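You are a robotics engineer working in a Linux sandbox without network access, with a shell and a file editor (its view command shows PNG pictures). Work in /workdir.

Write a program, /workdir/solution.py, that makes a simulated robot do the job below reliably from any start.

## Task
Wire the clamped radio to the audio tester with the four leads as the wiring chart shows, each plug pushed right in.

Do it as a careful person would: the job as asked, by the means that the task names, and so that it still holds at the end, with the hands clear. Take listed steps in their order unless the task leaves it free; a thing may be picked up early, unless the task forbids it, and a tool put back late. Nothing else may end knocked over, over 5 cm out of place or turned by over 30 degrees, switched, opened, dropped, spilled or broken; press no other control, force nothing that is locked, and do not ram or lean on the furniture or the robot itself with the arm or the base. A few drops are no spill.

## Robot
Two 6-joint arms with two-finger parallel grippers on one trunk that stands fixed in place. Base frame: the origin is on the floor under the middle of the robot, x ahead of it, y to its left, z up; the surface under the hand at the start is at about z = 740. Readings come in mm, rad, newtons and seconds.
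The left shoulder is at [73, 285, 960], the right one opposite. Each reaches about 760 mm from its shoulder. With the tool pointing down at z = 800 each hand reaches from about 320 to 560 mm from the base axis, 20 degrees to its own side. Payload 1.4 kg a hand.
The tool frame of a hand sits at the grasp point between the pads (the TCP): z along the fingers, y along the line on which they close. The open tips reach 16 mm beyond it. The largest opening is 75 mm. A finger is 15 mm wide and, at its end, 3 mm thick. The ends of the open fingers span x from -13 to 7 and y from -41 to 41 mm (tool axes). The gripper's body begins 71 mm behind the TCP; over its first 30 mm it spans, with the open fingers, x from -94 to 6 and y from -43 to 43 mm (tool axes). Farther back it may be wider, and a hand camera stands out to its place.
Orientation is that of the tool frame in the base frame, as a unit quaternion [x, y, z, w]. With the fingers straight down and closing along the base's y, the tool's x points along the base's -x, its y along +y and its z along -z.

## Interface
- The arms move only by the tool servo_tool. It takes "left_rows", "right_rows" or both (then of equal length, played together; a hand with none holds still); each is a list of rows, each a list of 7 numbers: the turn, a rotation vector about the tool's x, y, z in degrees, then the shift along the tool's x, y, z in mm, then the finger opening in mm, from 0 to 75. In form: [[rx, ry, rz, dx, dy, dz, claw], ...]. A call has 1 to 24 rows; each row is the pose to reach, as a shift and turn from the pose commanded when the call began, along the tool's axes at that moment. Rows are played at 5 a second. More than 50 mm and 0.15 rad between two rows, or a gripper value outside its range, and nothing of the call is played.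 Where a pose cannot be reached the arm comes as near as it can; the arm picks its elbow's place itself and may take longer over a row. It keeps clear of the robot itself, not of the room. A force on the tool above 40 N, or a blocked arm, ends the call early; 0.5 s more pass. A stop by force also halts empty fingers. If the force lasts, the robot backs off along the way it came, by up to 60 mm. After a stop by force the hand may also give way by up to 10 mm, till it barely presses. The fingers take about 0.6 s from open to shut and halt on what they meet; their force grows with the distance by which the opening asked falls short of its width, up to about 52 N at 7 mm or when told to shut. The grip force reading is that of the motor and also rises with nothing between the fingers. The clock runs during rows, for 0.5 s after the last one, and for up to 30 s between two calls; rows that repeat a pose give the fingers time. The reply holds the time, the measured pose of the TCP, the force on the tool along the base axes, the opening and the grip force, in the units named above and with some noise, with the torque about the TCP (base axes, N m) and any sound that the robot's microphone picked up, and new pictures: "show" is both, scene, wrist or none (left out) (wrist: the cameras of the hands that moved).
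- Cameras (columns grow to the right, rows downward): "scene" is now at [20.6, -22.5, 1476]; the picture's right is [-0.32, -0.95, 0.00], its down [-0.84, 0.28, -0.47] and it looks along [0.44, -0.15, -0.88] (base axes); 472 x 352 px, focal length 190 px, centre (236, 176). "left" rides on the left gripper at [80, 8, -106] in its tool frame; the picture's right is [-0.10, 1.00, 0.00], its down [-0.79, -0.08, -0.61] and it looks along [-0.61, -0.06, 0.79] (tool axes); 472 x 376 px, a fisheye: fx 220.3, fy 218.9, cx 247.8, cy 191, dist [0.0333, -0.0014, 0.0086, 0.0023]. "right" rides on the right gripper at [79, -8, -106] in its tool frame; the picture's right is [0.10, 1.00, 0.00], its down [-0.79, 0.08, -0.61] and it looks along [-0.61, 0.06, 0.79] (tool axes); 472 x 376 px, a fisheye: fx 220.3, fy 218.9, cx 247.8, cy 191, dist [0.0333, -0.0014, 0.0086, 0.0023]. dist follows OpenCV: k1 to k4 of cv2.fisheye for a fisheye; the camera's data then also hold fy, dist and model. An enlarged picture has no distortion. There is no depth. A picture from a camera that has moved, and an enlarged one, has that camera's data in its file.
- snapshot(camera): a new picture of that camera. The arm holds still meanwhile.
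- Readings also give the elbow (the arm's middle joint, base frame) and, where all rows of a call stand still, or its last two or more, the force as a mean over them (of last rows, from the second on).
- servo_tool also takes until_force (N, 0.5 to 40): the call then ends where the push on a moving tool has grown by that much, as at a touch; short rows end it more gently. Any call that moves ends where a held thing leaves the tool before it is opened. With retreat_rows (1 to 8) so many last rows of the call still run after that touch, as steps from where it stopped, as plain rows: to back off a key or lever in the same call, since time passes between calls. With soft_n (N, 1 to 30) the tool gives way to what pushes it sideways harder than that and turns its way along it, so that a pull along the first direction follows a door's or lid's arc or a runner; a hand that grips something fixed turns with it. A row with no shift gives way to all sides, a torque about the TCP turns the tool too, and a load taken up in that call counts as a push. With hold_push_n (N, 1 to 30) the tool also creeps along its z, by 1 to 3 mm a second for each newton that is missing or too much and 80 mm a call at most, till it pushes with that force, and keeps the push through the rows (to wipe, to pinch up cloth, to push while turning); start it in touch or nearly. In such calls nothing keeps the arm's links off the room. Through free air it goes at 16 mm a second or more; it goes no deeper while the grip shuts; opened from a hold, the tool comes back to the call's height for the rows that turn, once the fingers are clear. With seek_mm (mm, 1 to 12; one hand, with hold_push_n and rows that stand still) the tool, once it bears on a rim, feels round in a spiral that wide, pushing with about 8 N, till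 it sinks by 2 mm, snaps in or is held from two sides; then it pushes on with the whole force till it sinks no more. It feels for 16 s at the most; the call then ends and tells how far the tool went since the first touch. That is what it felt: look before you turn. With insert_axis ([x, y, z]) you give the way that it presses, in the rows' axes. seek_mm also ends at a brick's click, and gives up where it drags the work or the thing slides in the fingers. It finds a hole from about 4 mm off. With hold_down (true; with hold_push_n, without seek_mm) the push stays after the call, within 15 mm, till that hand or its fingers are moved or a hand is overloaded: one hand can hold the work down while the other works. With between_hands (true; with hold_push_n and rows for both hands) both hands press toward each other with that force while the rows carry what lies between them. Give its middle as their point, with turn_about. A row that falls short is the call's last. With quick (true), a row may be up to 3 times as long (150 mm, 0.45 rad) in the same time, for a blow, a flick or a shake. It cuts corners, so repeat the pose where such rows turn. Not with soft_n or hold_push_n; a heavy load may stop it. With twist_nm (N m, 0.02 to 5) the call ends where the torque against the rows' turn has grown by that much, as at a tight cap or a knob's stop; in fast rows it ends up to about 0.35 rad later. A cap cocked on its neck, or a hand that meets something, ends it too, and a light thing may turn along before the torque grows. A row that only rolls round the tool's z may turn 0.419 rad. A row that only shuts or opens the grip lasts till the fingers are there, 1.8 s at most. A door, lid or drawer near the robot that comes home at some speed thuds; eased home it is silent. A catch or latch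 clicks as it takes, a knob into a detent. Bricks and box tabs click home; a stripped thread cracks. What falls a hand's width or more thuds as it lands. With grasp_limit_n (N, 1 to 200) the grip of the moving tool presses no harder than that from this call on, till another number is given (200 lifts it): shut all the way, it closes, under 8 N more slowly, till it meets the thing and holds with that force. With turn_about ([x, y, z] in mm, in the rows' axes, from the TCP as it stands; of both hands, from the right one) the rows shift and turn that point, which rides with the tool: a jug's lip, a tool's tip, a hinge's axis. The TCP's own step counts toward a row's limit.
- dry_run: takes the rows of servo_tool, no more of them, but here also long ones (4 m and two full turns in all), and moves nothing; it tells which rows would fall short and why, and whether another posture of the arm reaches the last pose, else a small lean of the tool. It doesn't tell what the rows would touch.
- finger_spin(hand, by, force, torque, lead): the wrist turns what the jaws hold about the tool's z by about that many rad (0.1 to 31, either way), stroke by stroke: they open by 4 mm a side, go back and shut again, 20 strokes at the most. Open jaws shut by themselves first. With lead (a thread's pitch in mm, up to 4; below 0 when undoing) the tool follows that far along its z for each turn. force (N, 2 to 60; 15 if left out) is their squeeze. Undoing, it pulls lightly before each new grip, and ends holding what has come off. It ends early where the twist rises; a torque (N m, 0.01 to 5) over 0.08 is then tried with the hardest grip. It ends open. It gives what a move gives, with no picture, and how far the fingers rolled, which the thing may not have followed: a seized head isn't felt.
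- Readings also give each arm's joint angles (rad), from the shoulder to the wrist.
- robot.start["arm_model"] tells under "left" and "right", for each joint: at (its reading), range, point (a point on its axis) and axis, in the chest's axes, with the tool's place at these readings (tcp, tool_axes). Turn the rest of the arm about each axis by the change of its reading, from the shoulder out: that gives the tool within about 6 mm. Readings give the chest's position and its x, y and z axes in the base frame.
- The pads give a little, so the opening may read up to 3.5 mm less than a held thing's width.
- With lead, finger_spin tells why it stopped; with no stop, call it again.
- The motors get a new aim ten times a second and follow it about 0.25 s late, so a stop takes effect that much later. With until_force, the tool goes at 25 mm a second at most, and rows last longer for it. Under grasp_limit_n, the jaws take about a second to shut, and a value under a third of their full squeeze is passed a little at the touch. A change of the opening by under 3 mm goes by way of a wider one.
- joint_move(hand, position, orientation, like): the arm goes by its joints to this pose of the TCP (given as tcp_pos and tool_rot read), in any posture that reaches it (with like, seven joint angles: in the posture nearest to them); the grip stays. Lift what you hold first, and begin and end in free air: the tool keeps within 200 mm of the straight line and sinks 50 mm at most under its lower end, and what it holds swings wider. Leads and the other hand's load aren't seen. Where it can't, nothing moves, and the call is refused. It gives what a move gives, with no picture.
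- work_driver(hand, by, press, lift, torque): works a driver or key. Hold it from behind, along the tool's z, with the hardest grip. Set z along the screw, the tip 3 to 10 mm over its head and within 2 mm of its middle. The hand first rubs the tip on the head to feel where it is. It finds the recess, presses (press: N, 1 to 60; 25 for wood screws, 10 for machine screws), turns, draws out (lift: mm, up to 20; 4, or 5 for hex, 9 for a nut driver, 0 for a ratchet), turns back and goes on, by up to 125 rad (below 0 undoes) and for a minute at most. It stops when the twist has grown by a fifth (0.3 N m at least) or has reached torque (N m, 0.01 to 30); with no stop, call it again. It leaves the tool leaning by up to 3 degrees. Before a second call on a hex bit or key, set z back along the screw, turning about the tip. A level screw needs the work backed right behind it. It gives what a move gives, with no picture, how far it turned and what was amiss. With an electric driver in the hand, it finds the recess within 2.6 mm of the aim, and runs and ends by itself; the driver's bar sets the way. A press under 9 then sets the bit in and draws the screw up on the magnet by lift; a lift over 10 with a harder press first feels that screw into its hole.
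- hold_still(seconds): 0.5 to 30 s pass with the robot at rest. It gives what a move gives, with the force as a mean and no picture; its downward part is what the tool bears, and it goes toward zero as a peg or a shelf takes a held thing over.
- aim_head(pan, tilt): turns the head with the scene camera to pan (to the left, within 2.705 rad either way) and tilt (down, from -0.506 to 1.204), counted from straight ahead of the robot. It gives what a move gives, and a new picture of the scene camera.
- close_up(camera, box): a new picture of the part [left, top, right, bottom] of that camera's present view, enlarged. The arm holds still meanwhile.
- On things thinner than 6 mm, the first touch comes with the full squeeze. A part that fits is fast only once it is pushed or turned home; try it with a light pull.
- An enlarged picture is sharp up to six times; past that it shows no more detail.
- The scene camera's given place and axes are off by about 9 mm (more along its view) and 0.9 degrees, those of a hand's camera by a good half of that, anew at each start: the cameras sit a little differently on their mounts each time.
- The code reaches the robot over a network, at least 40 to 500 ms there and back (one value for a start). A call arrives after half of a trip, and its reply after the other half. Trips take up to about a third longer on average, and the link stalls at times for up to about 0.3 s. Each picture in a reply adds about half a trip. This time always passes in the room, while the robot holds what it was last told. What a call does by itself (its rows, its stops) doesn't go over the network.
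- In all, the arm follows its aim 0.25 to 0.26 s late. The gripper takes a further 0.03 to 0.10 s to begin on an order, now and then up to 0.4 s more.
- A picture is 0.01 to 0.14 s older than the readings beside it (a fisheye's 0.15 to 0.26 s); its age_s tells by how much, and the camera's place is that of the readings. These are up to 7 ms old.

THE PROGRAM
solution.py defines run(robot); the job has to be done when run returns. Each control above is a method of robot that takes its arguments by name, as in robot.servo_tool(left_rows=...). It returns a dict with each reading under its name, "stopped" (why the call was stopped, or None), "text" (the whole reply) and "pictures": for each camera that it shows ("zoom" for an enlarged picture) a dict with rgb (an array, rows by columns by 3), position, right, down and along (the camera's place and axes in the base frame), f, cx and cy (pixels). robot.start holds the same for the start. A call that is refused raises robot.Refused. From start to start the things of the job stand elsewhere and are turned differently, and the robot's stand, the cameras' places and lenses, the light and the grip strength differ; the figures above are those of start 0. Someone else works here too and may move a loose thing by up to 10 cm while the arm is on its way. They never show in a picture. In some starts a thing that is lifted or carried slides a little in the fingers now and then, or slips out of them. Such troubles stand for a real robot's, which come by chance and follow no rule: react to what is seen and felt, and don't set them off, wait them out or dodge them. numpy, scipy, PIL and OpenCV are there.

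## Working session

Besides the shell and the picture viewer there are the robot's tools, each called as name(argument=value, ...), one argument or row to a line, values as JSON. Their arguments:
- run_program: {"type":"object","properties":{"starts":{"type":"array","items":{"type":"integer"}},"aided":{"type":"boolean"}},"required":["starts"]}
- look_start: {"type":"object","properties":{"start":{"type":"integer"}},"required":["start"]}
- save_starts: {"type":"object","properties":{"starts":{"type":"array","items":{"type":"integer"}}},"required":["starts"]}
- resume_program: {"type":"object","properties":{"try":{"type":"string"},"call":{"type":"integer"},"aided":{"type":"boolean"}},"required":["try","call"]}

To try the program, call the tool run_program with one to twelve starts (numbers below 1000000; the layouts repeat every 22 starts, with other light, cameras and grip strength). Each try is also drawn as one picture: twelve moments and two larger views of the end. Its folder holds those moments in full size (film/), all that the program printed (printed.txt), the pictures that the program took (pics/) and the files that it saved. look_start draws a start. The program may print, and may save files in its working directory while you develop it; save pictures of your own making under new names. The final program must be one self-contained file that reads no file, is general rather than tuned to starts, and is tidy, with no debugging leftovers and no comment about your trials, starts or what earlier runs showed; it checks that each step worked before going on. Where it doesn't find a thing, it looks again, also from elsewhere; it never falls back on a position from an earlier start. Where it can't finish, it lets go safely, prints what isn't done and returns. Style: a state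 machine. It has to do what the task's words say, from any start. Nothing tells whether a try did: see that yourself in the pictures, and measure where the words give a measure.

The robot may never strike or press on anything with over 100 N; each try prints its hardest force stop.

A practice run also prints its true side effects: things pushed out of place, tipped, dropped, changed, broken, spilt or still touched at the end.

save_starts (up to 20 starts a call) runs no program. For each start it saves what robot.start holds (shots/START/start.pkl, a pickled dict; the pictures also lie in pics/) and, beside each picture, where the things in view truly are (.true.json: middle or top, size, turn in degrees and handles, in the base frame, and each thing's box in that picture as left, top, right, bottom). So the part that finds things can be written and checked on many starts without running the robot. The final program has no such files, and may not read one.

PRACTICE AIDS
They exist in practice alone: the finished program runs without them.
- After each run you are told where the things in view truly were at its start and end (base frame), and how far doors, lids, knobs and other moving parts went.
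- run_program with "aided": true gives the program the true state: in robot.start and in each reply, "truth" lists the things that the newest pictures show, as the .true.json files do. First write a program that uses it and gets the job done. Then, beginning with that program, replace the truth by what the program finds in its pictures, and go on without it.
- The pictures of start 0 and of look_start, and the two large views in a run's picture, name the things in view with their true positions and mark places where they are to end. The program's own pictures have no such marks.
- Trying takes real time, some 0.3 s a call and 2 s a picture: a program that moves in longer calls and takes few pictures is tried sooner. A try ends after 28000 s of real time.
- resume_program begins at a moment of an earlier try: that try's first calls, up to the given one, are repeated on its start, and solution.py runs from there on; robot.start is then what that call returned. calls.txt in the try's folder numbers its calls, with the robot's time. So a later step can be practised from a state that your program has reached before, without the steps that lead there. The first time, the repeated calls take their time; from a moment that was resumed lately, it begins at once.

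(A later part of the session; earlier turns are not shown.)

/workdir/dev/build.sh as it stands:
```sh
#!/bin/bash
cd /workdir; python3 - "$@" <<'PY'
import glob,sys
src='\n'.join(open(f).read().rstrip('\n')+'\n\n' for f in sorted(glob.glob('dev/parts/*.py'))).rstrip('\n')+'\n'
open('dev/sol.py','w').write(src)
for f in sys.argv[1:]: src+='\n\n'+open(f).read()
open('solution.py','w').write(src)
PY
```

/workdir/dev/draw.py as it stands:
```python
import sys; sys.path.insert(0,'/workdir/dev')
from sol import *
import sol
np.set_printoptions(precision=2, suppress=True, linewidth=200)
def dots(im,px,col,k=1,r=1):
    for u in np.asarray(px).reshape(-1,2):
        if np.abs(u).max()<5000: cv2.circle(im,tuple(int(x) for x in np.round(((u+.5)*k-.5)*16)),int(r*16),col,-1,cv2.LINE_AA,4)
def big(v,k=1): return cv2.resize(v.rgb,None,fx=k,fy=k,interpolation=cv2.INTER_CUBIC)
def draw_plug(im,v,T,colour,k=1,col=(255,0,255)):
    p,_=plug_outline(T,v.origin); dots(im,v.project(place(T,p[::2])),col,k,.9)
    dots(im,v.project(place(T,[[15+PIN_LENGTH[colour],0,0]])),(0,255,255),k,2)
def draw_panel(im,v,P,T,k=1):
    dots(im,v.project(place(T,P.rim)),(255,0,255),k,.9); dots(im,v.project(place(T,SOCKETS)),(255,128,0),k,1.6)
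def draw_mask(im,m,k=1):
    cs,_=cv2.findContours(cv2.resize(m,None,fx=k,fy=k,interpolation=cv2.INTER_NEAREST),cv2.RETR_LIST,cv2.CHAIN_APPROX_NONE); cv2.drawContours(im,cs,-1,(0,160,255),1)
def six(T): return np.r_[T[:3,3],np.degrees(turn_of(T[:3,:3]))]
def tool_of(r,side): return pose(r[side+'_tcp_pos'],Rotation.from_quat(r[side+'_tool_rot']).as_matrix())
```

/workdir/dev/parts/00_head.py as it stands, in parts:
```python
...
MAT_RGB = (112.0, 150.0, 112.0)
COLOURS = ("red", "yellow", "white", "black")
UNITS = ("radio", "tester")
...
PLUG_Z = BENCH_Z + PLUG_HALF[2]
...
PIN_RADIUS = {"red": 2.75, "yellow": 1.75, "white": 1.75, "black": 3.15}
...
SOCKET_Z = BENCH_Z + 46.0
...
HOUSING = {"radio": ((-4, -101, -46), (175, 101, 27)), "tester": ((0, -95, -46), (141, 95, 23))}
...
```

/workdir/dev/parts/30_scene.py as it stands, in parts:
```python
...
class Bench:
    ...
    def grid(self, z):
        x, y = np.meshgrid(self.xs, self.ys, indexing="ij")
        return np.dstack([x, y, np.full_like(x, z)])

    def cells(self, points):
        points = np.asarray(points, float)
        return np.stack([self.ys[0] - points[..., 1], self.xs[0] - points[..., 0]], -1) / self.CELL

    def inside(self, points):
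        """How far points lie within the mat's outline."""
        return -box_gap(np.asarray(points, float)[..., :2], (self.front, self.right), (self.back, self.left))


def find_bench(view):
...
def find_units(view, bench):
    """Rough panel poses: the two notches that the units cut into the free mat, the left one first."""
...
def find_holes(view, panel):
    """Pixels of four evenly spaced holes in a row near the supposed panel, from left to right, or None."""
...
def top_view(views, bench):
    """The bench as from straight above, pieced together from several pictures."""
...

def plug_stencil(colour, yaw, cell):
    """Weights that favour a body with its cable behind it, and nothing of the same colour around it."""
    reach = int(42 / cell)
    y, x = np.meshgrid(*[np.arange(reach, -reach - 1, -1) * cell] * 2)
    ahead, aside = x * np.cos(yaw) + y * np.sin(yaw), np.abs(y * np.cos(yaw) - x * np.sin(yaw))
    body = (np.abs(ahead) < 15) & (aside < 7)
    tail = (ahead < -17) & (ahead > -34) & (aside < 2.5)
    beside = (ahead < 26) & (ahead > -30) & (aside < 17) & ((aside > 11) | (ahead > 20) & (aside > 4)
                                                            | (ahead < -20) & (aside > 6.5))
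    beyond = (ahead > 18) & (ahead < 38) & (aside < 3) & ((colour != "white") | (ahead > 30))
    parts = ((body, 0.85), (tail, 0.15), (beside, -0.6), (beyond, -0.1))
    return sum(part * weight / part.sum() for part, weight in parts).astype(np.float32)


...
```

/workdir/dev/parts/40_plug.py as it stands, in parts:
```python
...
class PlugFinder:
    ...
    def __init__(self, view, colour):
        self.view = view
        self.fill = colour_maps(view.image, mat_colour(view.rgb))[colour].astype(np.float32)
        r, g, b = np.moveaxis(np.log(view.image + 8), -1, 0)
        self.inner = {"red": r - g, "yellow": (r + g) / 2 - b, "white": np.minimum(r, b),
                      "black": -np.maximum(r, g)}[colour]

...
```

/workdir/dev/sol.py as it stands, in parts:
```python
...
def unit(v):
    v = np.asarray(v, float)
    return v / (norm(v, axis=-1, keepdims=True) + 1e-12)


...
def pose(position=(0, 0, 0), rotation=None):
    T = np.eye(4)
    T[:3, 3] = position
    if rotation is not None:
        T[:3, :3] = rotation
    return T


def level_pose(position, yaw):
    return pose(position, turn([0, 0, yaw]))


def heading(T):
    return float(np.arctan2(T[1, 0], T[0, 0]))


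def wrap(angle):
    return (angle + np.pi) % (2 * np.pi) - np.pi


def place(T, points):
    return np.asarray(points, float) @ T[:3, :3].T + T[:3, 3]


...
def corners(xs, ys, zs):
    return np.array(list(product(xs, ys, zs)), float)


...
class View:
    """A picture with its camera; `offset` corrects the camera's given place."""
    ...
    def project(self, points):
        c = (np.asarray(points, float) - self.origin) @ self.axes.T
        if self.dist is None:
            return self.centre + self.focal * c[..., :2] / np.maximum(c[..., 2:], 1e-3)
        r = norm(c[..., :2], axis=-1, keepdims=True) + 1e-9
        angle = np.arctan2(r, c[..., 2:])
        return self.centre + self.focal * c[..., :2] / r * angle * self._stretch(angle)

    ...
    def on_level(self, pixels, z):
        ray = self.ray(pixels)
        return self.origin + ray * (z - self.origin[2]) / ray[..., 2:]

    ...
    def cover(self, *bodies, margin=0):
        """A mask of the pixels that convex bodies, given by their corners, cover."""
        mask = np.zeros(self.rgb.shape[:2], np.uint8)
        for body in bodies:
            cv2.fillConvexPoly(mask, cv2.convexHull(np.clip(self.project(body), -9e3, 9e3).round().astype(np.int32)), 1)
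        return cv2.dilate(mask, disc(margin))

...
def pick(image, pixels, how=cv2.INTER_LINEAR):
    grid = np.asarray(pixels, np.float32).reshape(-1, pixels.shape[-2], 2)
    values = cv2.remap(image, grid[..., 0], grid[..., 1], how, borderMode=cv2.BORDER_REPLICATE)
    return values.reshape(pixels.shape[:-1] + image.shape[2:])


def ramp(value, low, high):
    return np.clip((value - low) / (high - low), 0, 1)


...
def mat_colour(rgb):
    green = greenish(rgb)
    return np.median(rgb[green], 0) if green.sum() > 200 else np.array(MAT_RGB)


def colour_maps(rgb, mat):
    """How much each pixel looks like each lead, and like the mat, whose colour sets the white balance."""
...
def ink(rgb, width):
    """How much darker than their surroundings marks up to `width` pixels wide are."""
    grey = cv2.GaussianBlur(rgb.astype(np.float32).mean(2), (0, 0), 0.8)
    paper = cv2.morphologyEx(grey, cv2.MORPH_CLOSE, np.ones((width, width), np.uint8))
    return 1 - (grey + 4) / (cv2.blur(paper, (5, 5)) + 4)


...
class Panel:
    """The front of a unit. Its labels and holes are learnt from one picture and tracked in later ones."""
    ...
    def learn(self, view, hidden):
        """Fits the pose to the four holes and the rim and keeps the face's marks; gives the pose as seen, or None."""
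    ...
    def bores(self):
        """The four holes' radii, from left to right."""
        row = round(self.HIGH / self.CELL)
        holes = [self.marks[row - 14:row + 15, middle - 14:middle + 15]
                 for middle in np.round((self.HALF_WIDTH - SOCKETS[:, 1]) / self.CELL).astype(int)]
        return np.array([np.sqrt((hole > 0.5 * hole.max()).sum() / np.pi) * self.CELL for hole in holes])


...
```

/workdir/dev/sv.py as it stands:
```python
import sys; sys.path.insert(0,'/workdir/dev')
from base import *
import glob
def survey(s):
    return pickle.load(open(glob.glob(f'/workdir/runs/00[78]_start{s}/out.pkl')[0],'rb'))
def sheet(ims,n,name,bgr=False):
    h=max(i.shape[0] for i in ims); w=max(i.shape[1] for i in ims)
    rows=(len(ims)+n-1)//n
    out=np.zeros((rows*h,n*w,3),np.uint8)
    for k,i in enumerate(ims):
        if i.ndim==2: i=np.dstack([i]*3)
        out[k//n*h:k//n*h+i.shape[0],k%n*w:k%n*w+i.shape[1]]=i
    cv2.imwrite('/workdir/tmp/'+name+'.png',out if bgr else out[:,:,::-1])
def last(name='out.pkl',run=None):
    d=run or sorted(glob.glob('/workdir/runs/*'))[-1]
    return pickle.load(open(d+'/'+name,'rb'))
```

View /workdir/tmp/a.png

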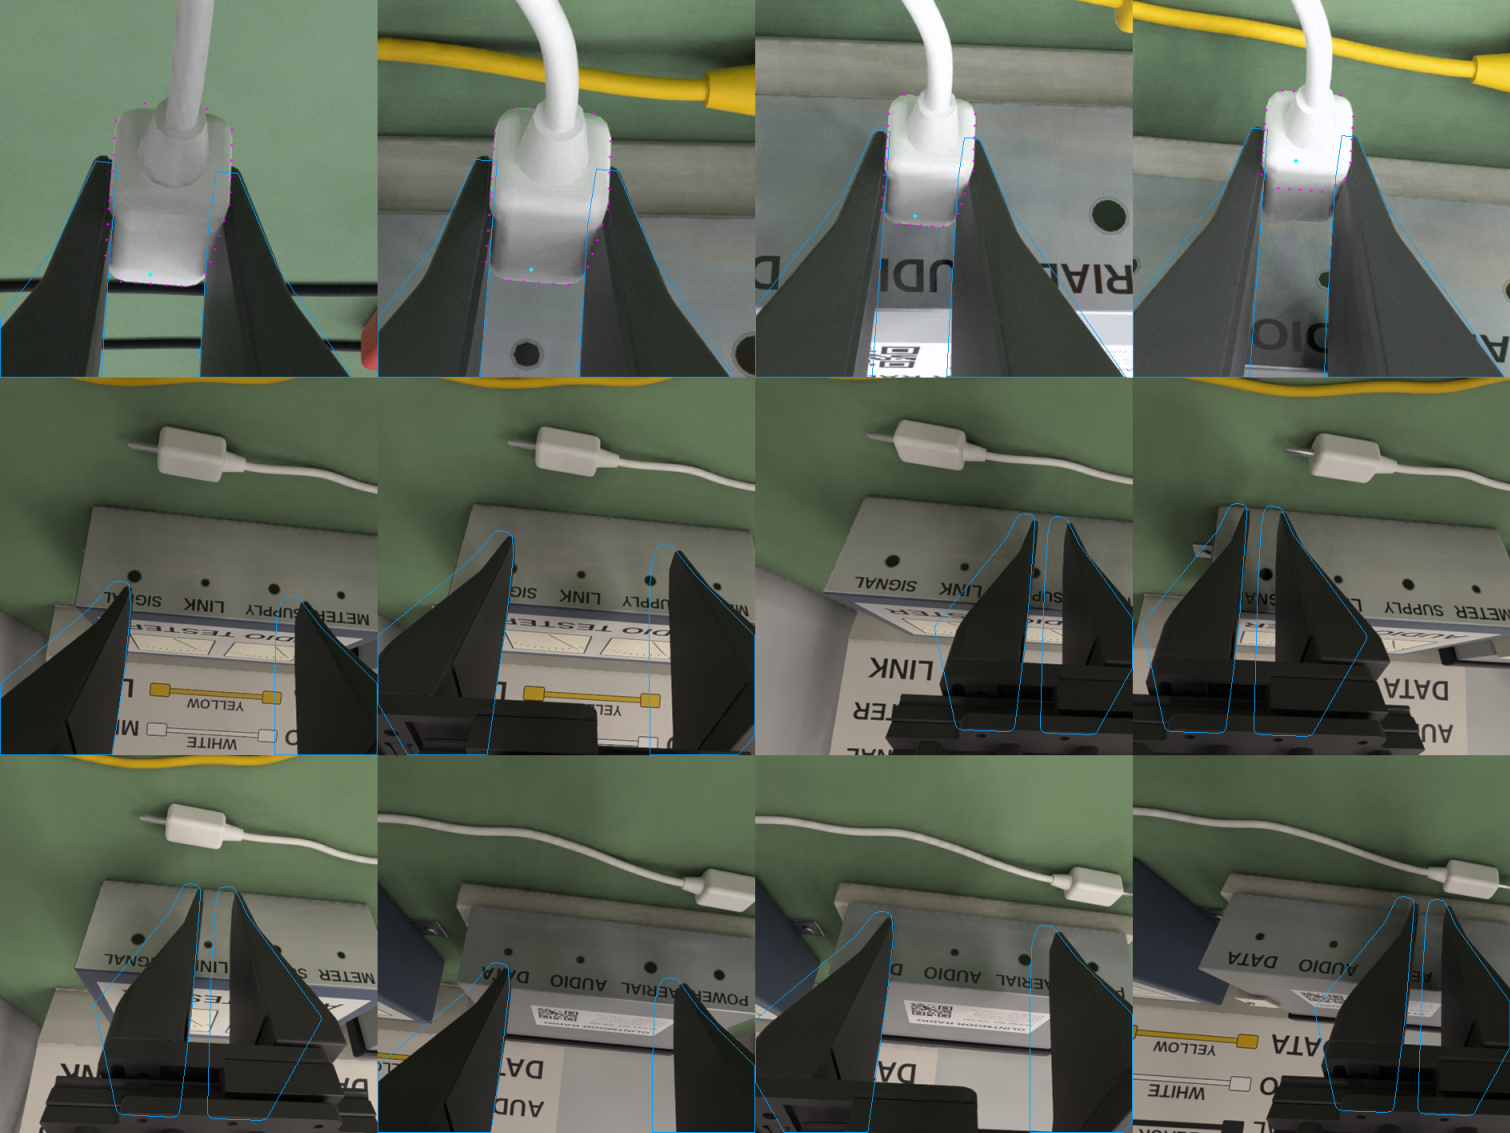

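```bash
cd /workdir; sed -n 8,26p runs/008_start11/solution.py | cut -c1-220; python3 -c "
import pickle
s=pickle.load(open('shots/0/start.pkl','rb')); print(s.keys()); 
for k in ('left','right'):
  m=s['arm_model'][k]; print(m['range'],m['axis'][0])"
```

```text
        rows[side+'_rows']=[row(meas(S,side),K.fk(q+(qp-q)*k/14),30) for k in range(1,15)]
    r=robot.servo_tool(**rows); print(r['stopped'])
    r=robot.aim_head(pan=-0.2,tilt=1.0); p=r['pictures']['scene']; out['full']=p; out['truth']=r['truth']; out['r']=r
    im=warp(p,[900,500,740],[0,-3,0],[-3,0,0],433,280).astype(float)
    g=(im[...,1]>1.1*im[...,0])&(im[...,1]>1.1*im[...,2])
    cols=np.nonzero(g.sum(0)>40)[0]; rws=np.nonzero(g.sum(1)>100)[0]
    yl,yr,xf=500-3*cols[0],500-3*cols[-1],900-3*rws[-1]; print(yl,yr,xf)
    out['table']=(yl,yr,xf)
    out['over']=zoom(robot,'scene',p,box([xf,xf+520],[yl,yr],[740]))
    out['radio']=zoom(robot,'scene',p,box([xf+255,xf+295],[yl-180,yl-420],[740,820]))
    out['tester']=zoom(robot,'scene',p,box([xf+255,xf+295],[yl-440,yl-680],[740,820]))
    out['chart']=zoom(robot,'scene',p,np.r_[box([xf+500],[yl-150,yl-700],[740]),box([xf+620],[yl-150,yl-700],[1100])])
    out['tiles']=[zoom(robot,'scene',p,box([xf+a,xf+b],[yl-c,yl-d],[740])) for a,b,c,d in ((0,300,0,420),(0,300,400,820),(230,530,0,420))]
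    pickle.dump(out,open('out.pkl','wb'))
dict_keys(['stopped', 'text', 't', 'left_tcp_pos', 'left_tool_rot', 'left_force', 'left_wrist_torque', 'left_finger_gap', 'left_grasp_force', 'left_joint angles', 'left_elbow', 'right_tcp_pos', 'right_tool_rot', 'right_force', 'right_wrist_torque', 'right_finger_gap', 'right_grasp_force', 'right_joint angles', 'right_elbow', 'chest position', 'chest axes', 'head pan, tilt', 'pictures', 'arm_model'])
[[-2.58309, 3.01942], [-1.53589, 2.05949], [0.0, 0.0], [0.03491, 3.05433], [-1.53589, 1.53589], [0.03491, 3.10669], [-2.05949, 2.05949]] [0.0, 0.0, -1.0]
[[-2.58309, 3.01942], [-1.53589, 2.05949], [0.0, 0.0], [0.03491, 3.05433], [-1.53589, 1.53589], [0.03491, 3.10669], [-2.05949, 2.05949]] [0.0, 0.0, 1.0]
```

```bash
cd /workdir; rm -f tmp/a.png; python3 - <<'EOF'
p='/workdir/dev/parts/30_scene.py'; s=open(p).read()
a=s.index("def plug_stencil")
s=s[:a]+'''def plug_stencils(colour, yaw, cell):
    """Weights that favour a body with its cable behind it and none of its colour around it; and those surroundings."""
    reach = int(42 / cell)
    y, x = np.meshgrid(*[np.arange(reach, -reach - 1, -1) * cell] * 2)
    ahead, aside = x * np.cos(yaw) + y * np.sin(yaw), np.abs(y * np.cos(yaw) - x * np.sin(yaw))
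    body = (np.abs(ahead) < 15) & (aside < 7)
    tail = (ahead < -17) & (ahead > -34) & (aside < 2.5)
    beside = (ahead < 26) & (ahead > -30) & (aside < 17) & ((aside > 11) | (ahead > 20) & (aside > 4)
                                                            | (ahead < -20) & (aside > 6.5))
    beyond = (ahead > 18) & (ahead < 38) & (aside < 3) & ((colour != "white") | (ahead > 30))
    parts = ((body, 0.85), (tail, 0.15), (beside, -0.6), (beyond, -0.1))
    return sum(part * weight / part.sum() for part, weight in parts), beside / beside.sum()


class Layout:
    """What lies where on the bench at one moment: each lead's pixels and its loose plugs."""

    def __init__(self, views, bench, solids):
        """`solids` are the corners of the things that stand on the bench and hide part of it."""
        self.bench = bench
        self.rgb, seen = top_view(views, bench)
        hidden = np.zeros(seen.shape, np.uint8)
        for solid in solids:
            outline = bench.cells(views[0].on_level(views[0].project(solid), PLUG_Z))
            cv2.fillConvexPoly(hidden, cv2.convexHull(np.round(outline).astype(np.int32)), 1)
        self.seen = seen & (hidden == 0) & (bench.inside(bench.grid(PLUG_Z)) > -3)
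        maps = colour_maps(self.rgb, np.array(MAT_RGB))
        self.maps = {colour: (maps[colour] * self.seen).astype(np.float32) for colour in COLOURS}
        self.bare = np.clip(maps["mat"] + maps["red"] + maps["yellow"], 0, 1).astype(np.float32)

    def plugs(self, colour):
        """Up to four likely plugs of one colour as (score, pose), the likeliest first."""
        yaws, scores = np.radians(np.arange(0, 360, 6)), []
        for yaw in yaws:
            own, around = plug_stencils(colour, yaw, self.bench.CELL)
            scores.append(cv2.filter2D(self.maps[colour], -1, own, borderType=cv2.BORDER_CONSTANT)
                          - 0.6 * ramp(cv2.filter2D(self.bare, -1, around), 0.65, 0.25))
        scores = np.array(scores)
        best, found = scores.max(0), []
        while len(found) < 4 and best.max() > 0.5:
            row, column = np.unravel_index(best.argmax(), best.shape)
            found.append((float(best.max()), level_pose([self.bench.xs[row], self.bench.ys[column], PLUG_Z],
                                                        wrap(yaws[scores[:, row, column].argmax()]))))
            cv2.ellipse(best, (int(column), int(row)), (20, 9), -90 - np.degrees(heading(found[-1][1])), 0, 360, 0, -1)
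        return found
'''
open(p,'w').write(s)
EOF
cat > dev/parts/35_chart.py <<'EOF'
# ---------------------------------------------------------------- the wiring chart

def chart_bar(likeness):
    """The left and right end of the widest level bar in a colour's map, or None."""
    count, labels, boxes, _ = cv2.connectedComponentsWithStats((likeness > 0.5).astype(np.uint8))
    bars = [k for k in range(1, count) if boxes[k, 2] > max(12, 2 * boxes[k, 3])]
    if not bars:
        return None
    pixels = np.argwhere(labels == max(bars, key=lambda k: boxes[k, 4]))[:, ::-1].astype(float)
    middle = pixels.mean(0)
    way = np.linalg.svd(pixels - middle, full_matrices=False)[2][0]
    way *= np.sign(way[0])
    return middle + np.outer(np.percentile((pixels - middle) @ way, [1, 99]), way)


def chart_frame(view):
    """Maps (along, down) on the chart to pixels, in lengths of its red and yellow bars; or None."""
    maps = colour_maps(view.image, mat_colour(view.rgb))
    red, yellow = chart_bar(maps["red"]), chart_bar(maps["yellow"])
    if red is None or yellow is None or not 0.7 < norm(red[1] - red[0]) / norm(yellow[1] - yellow[0]) < 1.4:
        return None
    drop = (yellow - red)[:, 1].mean() / norm(red[1] - red[0])
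    if abs(drop) < 0.15:
        return None
    warp = cv2.getPerspectiveTransform(np.float32([[0, 0], [1, 0], [0, drop], [1, drop]]), np.float32([*red, *yellow]))
    return (lambda spots: cv2.perspectiveTransform(np.float32(spots).reshape(-1, 1, 2), warp).reshape(np.shape(spots))), drop


def word_shape(marks):
    """A word's picture, cut to its ink and brought to one size."""
    strong = marks > 0.45 * np.percentile(marks, 98)
    rows, columns = np.nonzero(strong.mean(1) > 0.08)[0], np.nonzero(strong.sum(0) > 1)[0]
    word = cv2.resize(marks[rows[0]:rows[-1] + 1, columns[0]:columns[-1] + 1], (96, 20), interpolation=cv2.INTER_AREA)
    word = cv2.GaussianBlur(word, (0, 0), 1.5)
    return unit((word - word.mean()).ravel())


def read_chart(view):
    """For each colour, the shapes of the words left and right of its bar; or None."""
    frame = chart_frame(view)
    if frame is None:
        return None
    to_pixels, drop = frame
    along, down = np.arange(-0.72, 1.72, 0.01), np.arange(min(0, drop) - 0.8, max(0, drop) + 0.8, 0.01)
    sheet = pick(view.image, to_pixels(np.dstack(np.meshgrid(along, down))))
    marks, grey = ink(sheet, 21), sheet.mean(2)
    caps = (np.abs(along - 0.07) < 0.04) | (np.abs(along - 0.93) < 0.04)
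    shade = cv2.blur((grey[:, caps].mean(1) / np.median(grey[:, np.abs(along - 0.5) < 0.6], 1))[:, None], (1, 5))[:, 0]
    rows = {"red": np.abs(down).argmin(), "yellow": np.abs(down - drop).argmin()}
    beside = (np.abs(along + 0.25) < 0.2), (np.abs(along - 1.25) < 0.2)
    worded = np.minimum(*(cv2.blur(marks[:, part].mean(1)[:, None], (1, 7))[:, 0] for part in beside))
    lines = [row for row in range(12, len(down) - 12) if worded[row] == worded[row - 12:row + 13].max()
             and worded[row] > 0.5 * worded[rows["red"]] and min(abs(row - k) for k in rows.values()) > 14]
    barred = sorted(lines, key=lambda row: sum(abs(row - k) for k in rows.values()) + 1e3 * (
        marks[row - 4:row + 5, np.abs(along - 0.5) < 0.3].max(0).min() < 0.05))[:2]
    if len(barred) < 2:
        return None
    rows["black"], rows["white"] = sorted(barred, key=lambda row: shade[row])
    if not view.sees_pixels(to_pixels([[u, down[row]] for u in (-0.7, 1.7) for row in rows.values()])):
        return None
    return {colour: [word_shape(marks[row - 11:row + 12, part]) for part in (along < -0.04, along > 1.04)]
            for colour, row in rows.items()}


def match_sockets(words, panel):
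    """Each colour's socket on a panel, by the chart's words and the holes' sizes; or None if it is unclear."""
    side = UNITS.index(panel.name)
    labels = [word_shape(label) for label in panel.labels()]
    likeness = np.array([[words[colour][side] @ label for label in labels] for colour in COLOURS])
    unfit = np.abs(panel.bores() - 0.6 - np.array([[PIN_RADIUS[colour]] for colour in COLOURS]))
    sockets = linear_sum_assignment(np.maximum(unfit - 0.25, 0) - likeness)[1]
    panel.likeness = likeness
    return dict(zip(COLOURS, sockets)) if likeness[range(4), sockets].mean() > 0.45 else None
EOF
python3 - <<'EOF'
p='/workdir/dev/parts/35_chart.py'; s=open(p).read()
s=s.replace('''    if not view.sees_pixels(to_pixels([[u, down[row]] for u in (-0.7, 1.7) for row in rows.values()])):
        return None
''','''    ends = to_pixels([[u, down[row]] for u in (-0.68, 1.68) for row in rows.values()])
    if (ends < 0).any() or (ends > view.size).any():
        return None
''')
open(p,'w').write(s)
p='/workdir/dev/parts/40_plug.py'; s=open(p).read()
s=s.replace('''        self.inner = {"red": r - g, "yellow": (r + g) / 2 - b, "white": np.minimum(r, b),
                      "black": -np.maximum(r, g)}[colour]''','''        grey = np.minimum(r + b - 2 * g, 0)
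        self.inner = {"red": r - g, "yellow": (r + g) / 2 - b, "white": grey + np.minimum(r, b),
                      "black": grey - np.maximum(r, g)}[colour]''')
open(p,'w').write(s)
EOF
bash dev/build.sh; cat > tmp/t.py <<'EOF'
import sys; sys.path.insert(0,'dev')
from draw import *
from sv import survey,sheet,last
import time
ims=[]
o=last(run='runs/011_start1'); yl,yr,xf=o['table']; PN={}
for V in o['views']:
    if V['tag'] in UNITS and V['tag'] not in PN:
        P=PN[V['tag']]=Panel(V['tag'],pose([xf+254,yl-287-250*(V['tag']=='tester'),SOCKET_Z])); v=View(V['z']); P.learn(v,v.cover())
for s in range(22):
    o=survey(s); v=View(o['full']); b=find_bench(v); ov=View(o['over'])
    u=find_units(ov,b); panels={}; msg=f'{s} '
    for name,T in zip(('radio','tester'),u):
        z=View(o[name]); h=find_holes(z,T)
        if h is None: msg+=f'NO {name} {T[:3,3]} {o["table"]}'; panels[name]=T; continue
        P=z.on_level(h,SOCKET_Z); panels[name]=pose(P.mean(0))
    solids=[place(T,corners(*zip(*HOUSING[n]))) for n,T in panels.items()]
    t=time.time(); L=Layout([ov]+[View(t) for t in o['tiles']],b,solids)
    im=L.rgb.copy(); im[~L.seen]//=3
    for c in COLOURS:
        tr=[(np.array(t['centre']),np.radians(t['yaw']+90)) for t in o['truth'] if t['name']==c+' plug']
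        msg+=' |'+c[0]
        for sc,T in L.plugs(c):
            if tr:
              k=min(tr,key=lambda t:np.linalg.norm(t[0]-T[:3,3])); d=np.linalg.norm(k[0]-T[:3,3]); a=abs(np.degrees(wrap(k[1]-heading(T))))
            msg+=f" {sc:.2f}"+(f"/{d:.0f}/{a:.0f}" if d>30 or a>10 else '')
            a,e=b.cells(place(T,[[0,0,0],[30,0,0]])).astype(int); cv2.arrowedLine(im,tuple(map(int,a)),tuple(map(int,e)),(255,0,255),1)
    w=read_chart(View(o['chart']))
    if w: msg+=' '+str([(list(map(int,m.values())) if m else None) for m in [match_sockets(w,PN[n]) for n in UNITS]])+str(np.array([PN[n].likeness.max(1).mean() for n in UNITS]))
    print(msg); ims.append(im)
sheet([ims[i] for i in (0,4,10,11,14,17)],3,'a')
EOF
python3 tmp/t.py
```

```text
0  |r 0.97 |y 1.00 0.99 |w 1.00 0.96 0.64/386/102 0.54/550/61 |b 0.92 0.90 0.78/741/63 0.76/695/75
1  |r 0.98 0.97 |y 1.00 1.00 |w 1.00 0.98 0.56/351/89 0.55/411/71 |b 0.84 0.80 [[0, 3, 2, 1], [1, 2, 0, 3]][0.701 0.688]
2  |r 1.00 0.99 |y 0.99 0.99 0.55/28/172 |w 0.99 0.96 0.60/312/102 0.54/429/88 |b 0.90 0.87 0.84/736/25 [[0, 3, 2, 1], [1, 2, 0, 3]][0.691 0.684]
3  |r 0.99 0.99 |y 1.00 1.00 |w 0.99 0.98 0.66/370/103 0.56/338/1 |b 0.91 0.91 [[0, 3, 2, 1], [1, 2, 0, 3]][0.684 0.644]
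4  |r 0.98 0.84 |y 1.00 1.00 |w 0.98 0.98 0.55/374/74 0.51/370/88 |b 0.91 0.91 0.77/781/55 0.76/739/67 [[0, 3, 2, 1], [1, 2, 0, 3]][0.707 0.667]
5 NO tester [ 544. -425.  786.] (np.int64(176), np.int64(-649), np.int64(243)) |r 0.99 0.98 0.52/20/174 |y 0.99 0.98 0.53/25/175 0.51/380/175 |w 0.99 0.98 0.60/362/90 0.54/392/50 |b 0.88 0.88 0.81/667/83 0.78/623/95 [[0, 3, 2, 1], [1, 2, 0, 3]][0.704 0.675]
6  |r 0.99 0.98 |y 0.99 0.99 |w 0.97 0.96 0.62/231/78 0.62/406/168 |b 0.92 0.91 0.73/723/75 0.60/218/153 [[0, 3, 2, 1], [1, 2, 0, 3]][0.698 0.676]
7  |r 0.97 |y 1.00 1.00 0.52/51/174 |w 0.97 0.95 0.66/401/104 0.54/510/86 |b 0.92 0.91 0.79/700/73 0.63/653/85 [[0, 3, 2, 1], [1, 2, 0, 3]][0.697 0.668]
8  |r 0.98/38/1 0.98/33/1 |y 0.99/36/1 0.99/34/1 |w 1.00/33/4 0.98/34/2 0.60/411/86 0.55/386/68 |b 0.83 0.81/644/63 0.79/605/81 0.79 [[0, 3, 2, 1], [1, 2, 0, 3]][0.699 0.661]
9  |r 0.99 0.98 |y 1.00 1.00 0.54/28/177 |w 0.98 0.97 0.55/449/77 0.51/375/85 |b 0.91 0.87Traceback (most recent call last):
  File "/workdir/tmp/t.py", line 26, in <module>
    msg+=f" {sc:.2f}"+(f"/{d:.0f}/{a:.0f}" if d>30 or a>10 else '')
                                  ^^^^^^^
TypeError: unsupported format string passed to numpy.ndarray.__format__
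```

```bash
cd /workdir; sed -i 's/            if tr:/            d=an=0\n            if tr:/; s/a=abs(np.degrees/an=abs(np.degrees/; s/{a:.0f}" if d>30 or a>10/{an:.0f}" if d>30 or an>10/; s/for s in range(22):/for s in [0,7,5,8]+list(range(9,22)):/; s/for i in (0,4,10,11,14,17)/for i in (0,1,2,3,5,9)/' tmp/t.py; python3 tmp/t.py | tail -13
```

```text
9  |r 0.99 0.98 |y 1.00 1.00 0.54/28/177 |w 0.98 0.97 0.55/449/77 0.51/375/85 |b 0.91 0.87
10  |r 0.99 0.99 |y 1.00 1.00 0.50/39/179 |w 0.98 0.98 0.65/372/76 0.54/372/71 |b 0.88 0.88 0.80 0.66 [[0, 3, 2, 1], [1, 2, 0, 3]][0.682 0.663]
11  |r 0.98 0.96 0.50/37/172 |y 0.99 0.98 0.51/33/177 0.50/40/171 |w 0.99 0.98 0.66/362/92 0.54/441/68 |b 0.90 0.80 0.69 [[0, 3, 2, 1], [1, 2, 0, 3]][0.687 0.667]
12  |r 0.99 0.99 0.53/17/176 |y 0.99 0.99 0.52/22/174 0.51/81/180 |w 0.98 0.97 0.63/111/13 0.54/320/49 |b 0.93 0.93 0.78/677/63 0.77/719/63 [[0, 3, 2, 1], [1, 2, 0, 3]][0.687 0.666]
13  |r 0.99 0.98 |y 0.99 0.99 0.52/39/175 |w 0.98 0.97 0.57/305/111 0.54/371/69 |b 0.88 0.87/32/1 0.52/158/17 [[0, 3, 2, 1], [1, 2, 0, 3]][0.538 0.639]
14  |r 0.98 0.98 |y 0.99 0.99 |w 0.99 0.97 0.54/277/89 0.51/369/91 |b 0.64
15  |r 0.99 0.98 |y 0.99 0.99 |w 0.98 0.98 0.52/307/126 |b 0.87 0.87
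16  |r 0.99 0.97 |y 1.00 0.99 0.53/42/174 |w 0.98 0.97 0.61/386/81 0.53/361/63 |b 0.90 0.89 0.81/743/107 0.80/699/125 [[0, 3, 2, 1], [1, 2, 0, 3]][0.709 0.648]
17  |r 0.99 0.98 |y 0.99 0.98 0.51/30/171 |w 0.98 0.98 0.67/296/122 0.52/440/87 |b 0.92 0.90 0.77/743/170 [[0, 3, 2, 1], [1, 2, 0, 3]][0.712 0.661]
18  |r 0.99 0.98 |y 1.00 1.00 0.53/31/172 |w 0.98 0.98 0.55/303/94 0.54/401/86 |b 0.89 0.88 0.80/634/80 0.77/592/86 [[0, 3, 2, 1], [1, 2, 0, 3]][0.695 0.684]
19  |r 0.99 0.98 |y 1.00 0.99 0.51/25/171 0.51/37/171 |w 0.99 0.96 0.60/393/89 0.54/423/71 |b 0.87 0.87 0.62/696/177 [[0, 3, 2, 1], [1, 2, 0, 3]][0.68  0.661]
20  |r 0.99 0.98 |y 0.99 0.99 0.53/147/169 |w 0.99 0.98 0.54/405/76 0.51/404/79 |b 0.87 0.84 [[0, 3, 2, 1], [1, 2, 0, 3]][0.68  0.651]
21  |r 1.00 1.00 |y 1.00 1.00 0.51/31/176 |w 0.99 0.97 0.65/335/98 0.55/360/68 |b 0.92 0.90 0.82/732/110 0.79/687/128 [[0, 3, 2, 1], [1, 2, 0, 3]][0.702 0.678]
```

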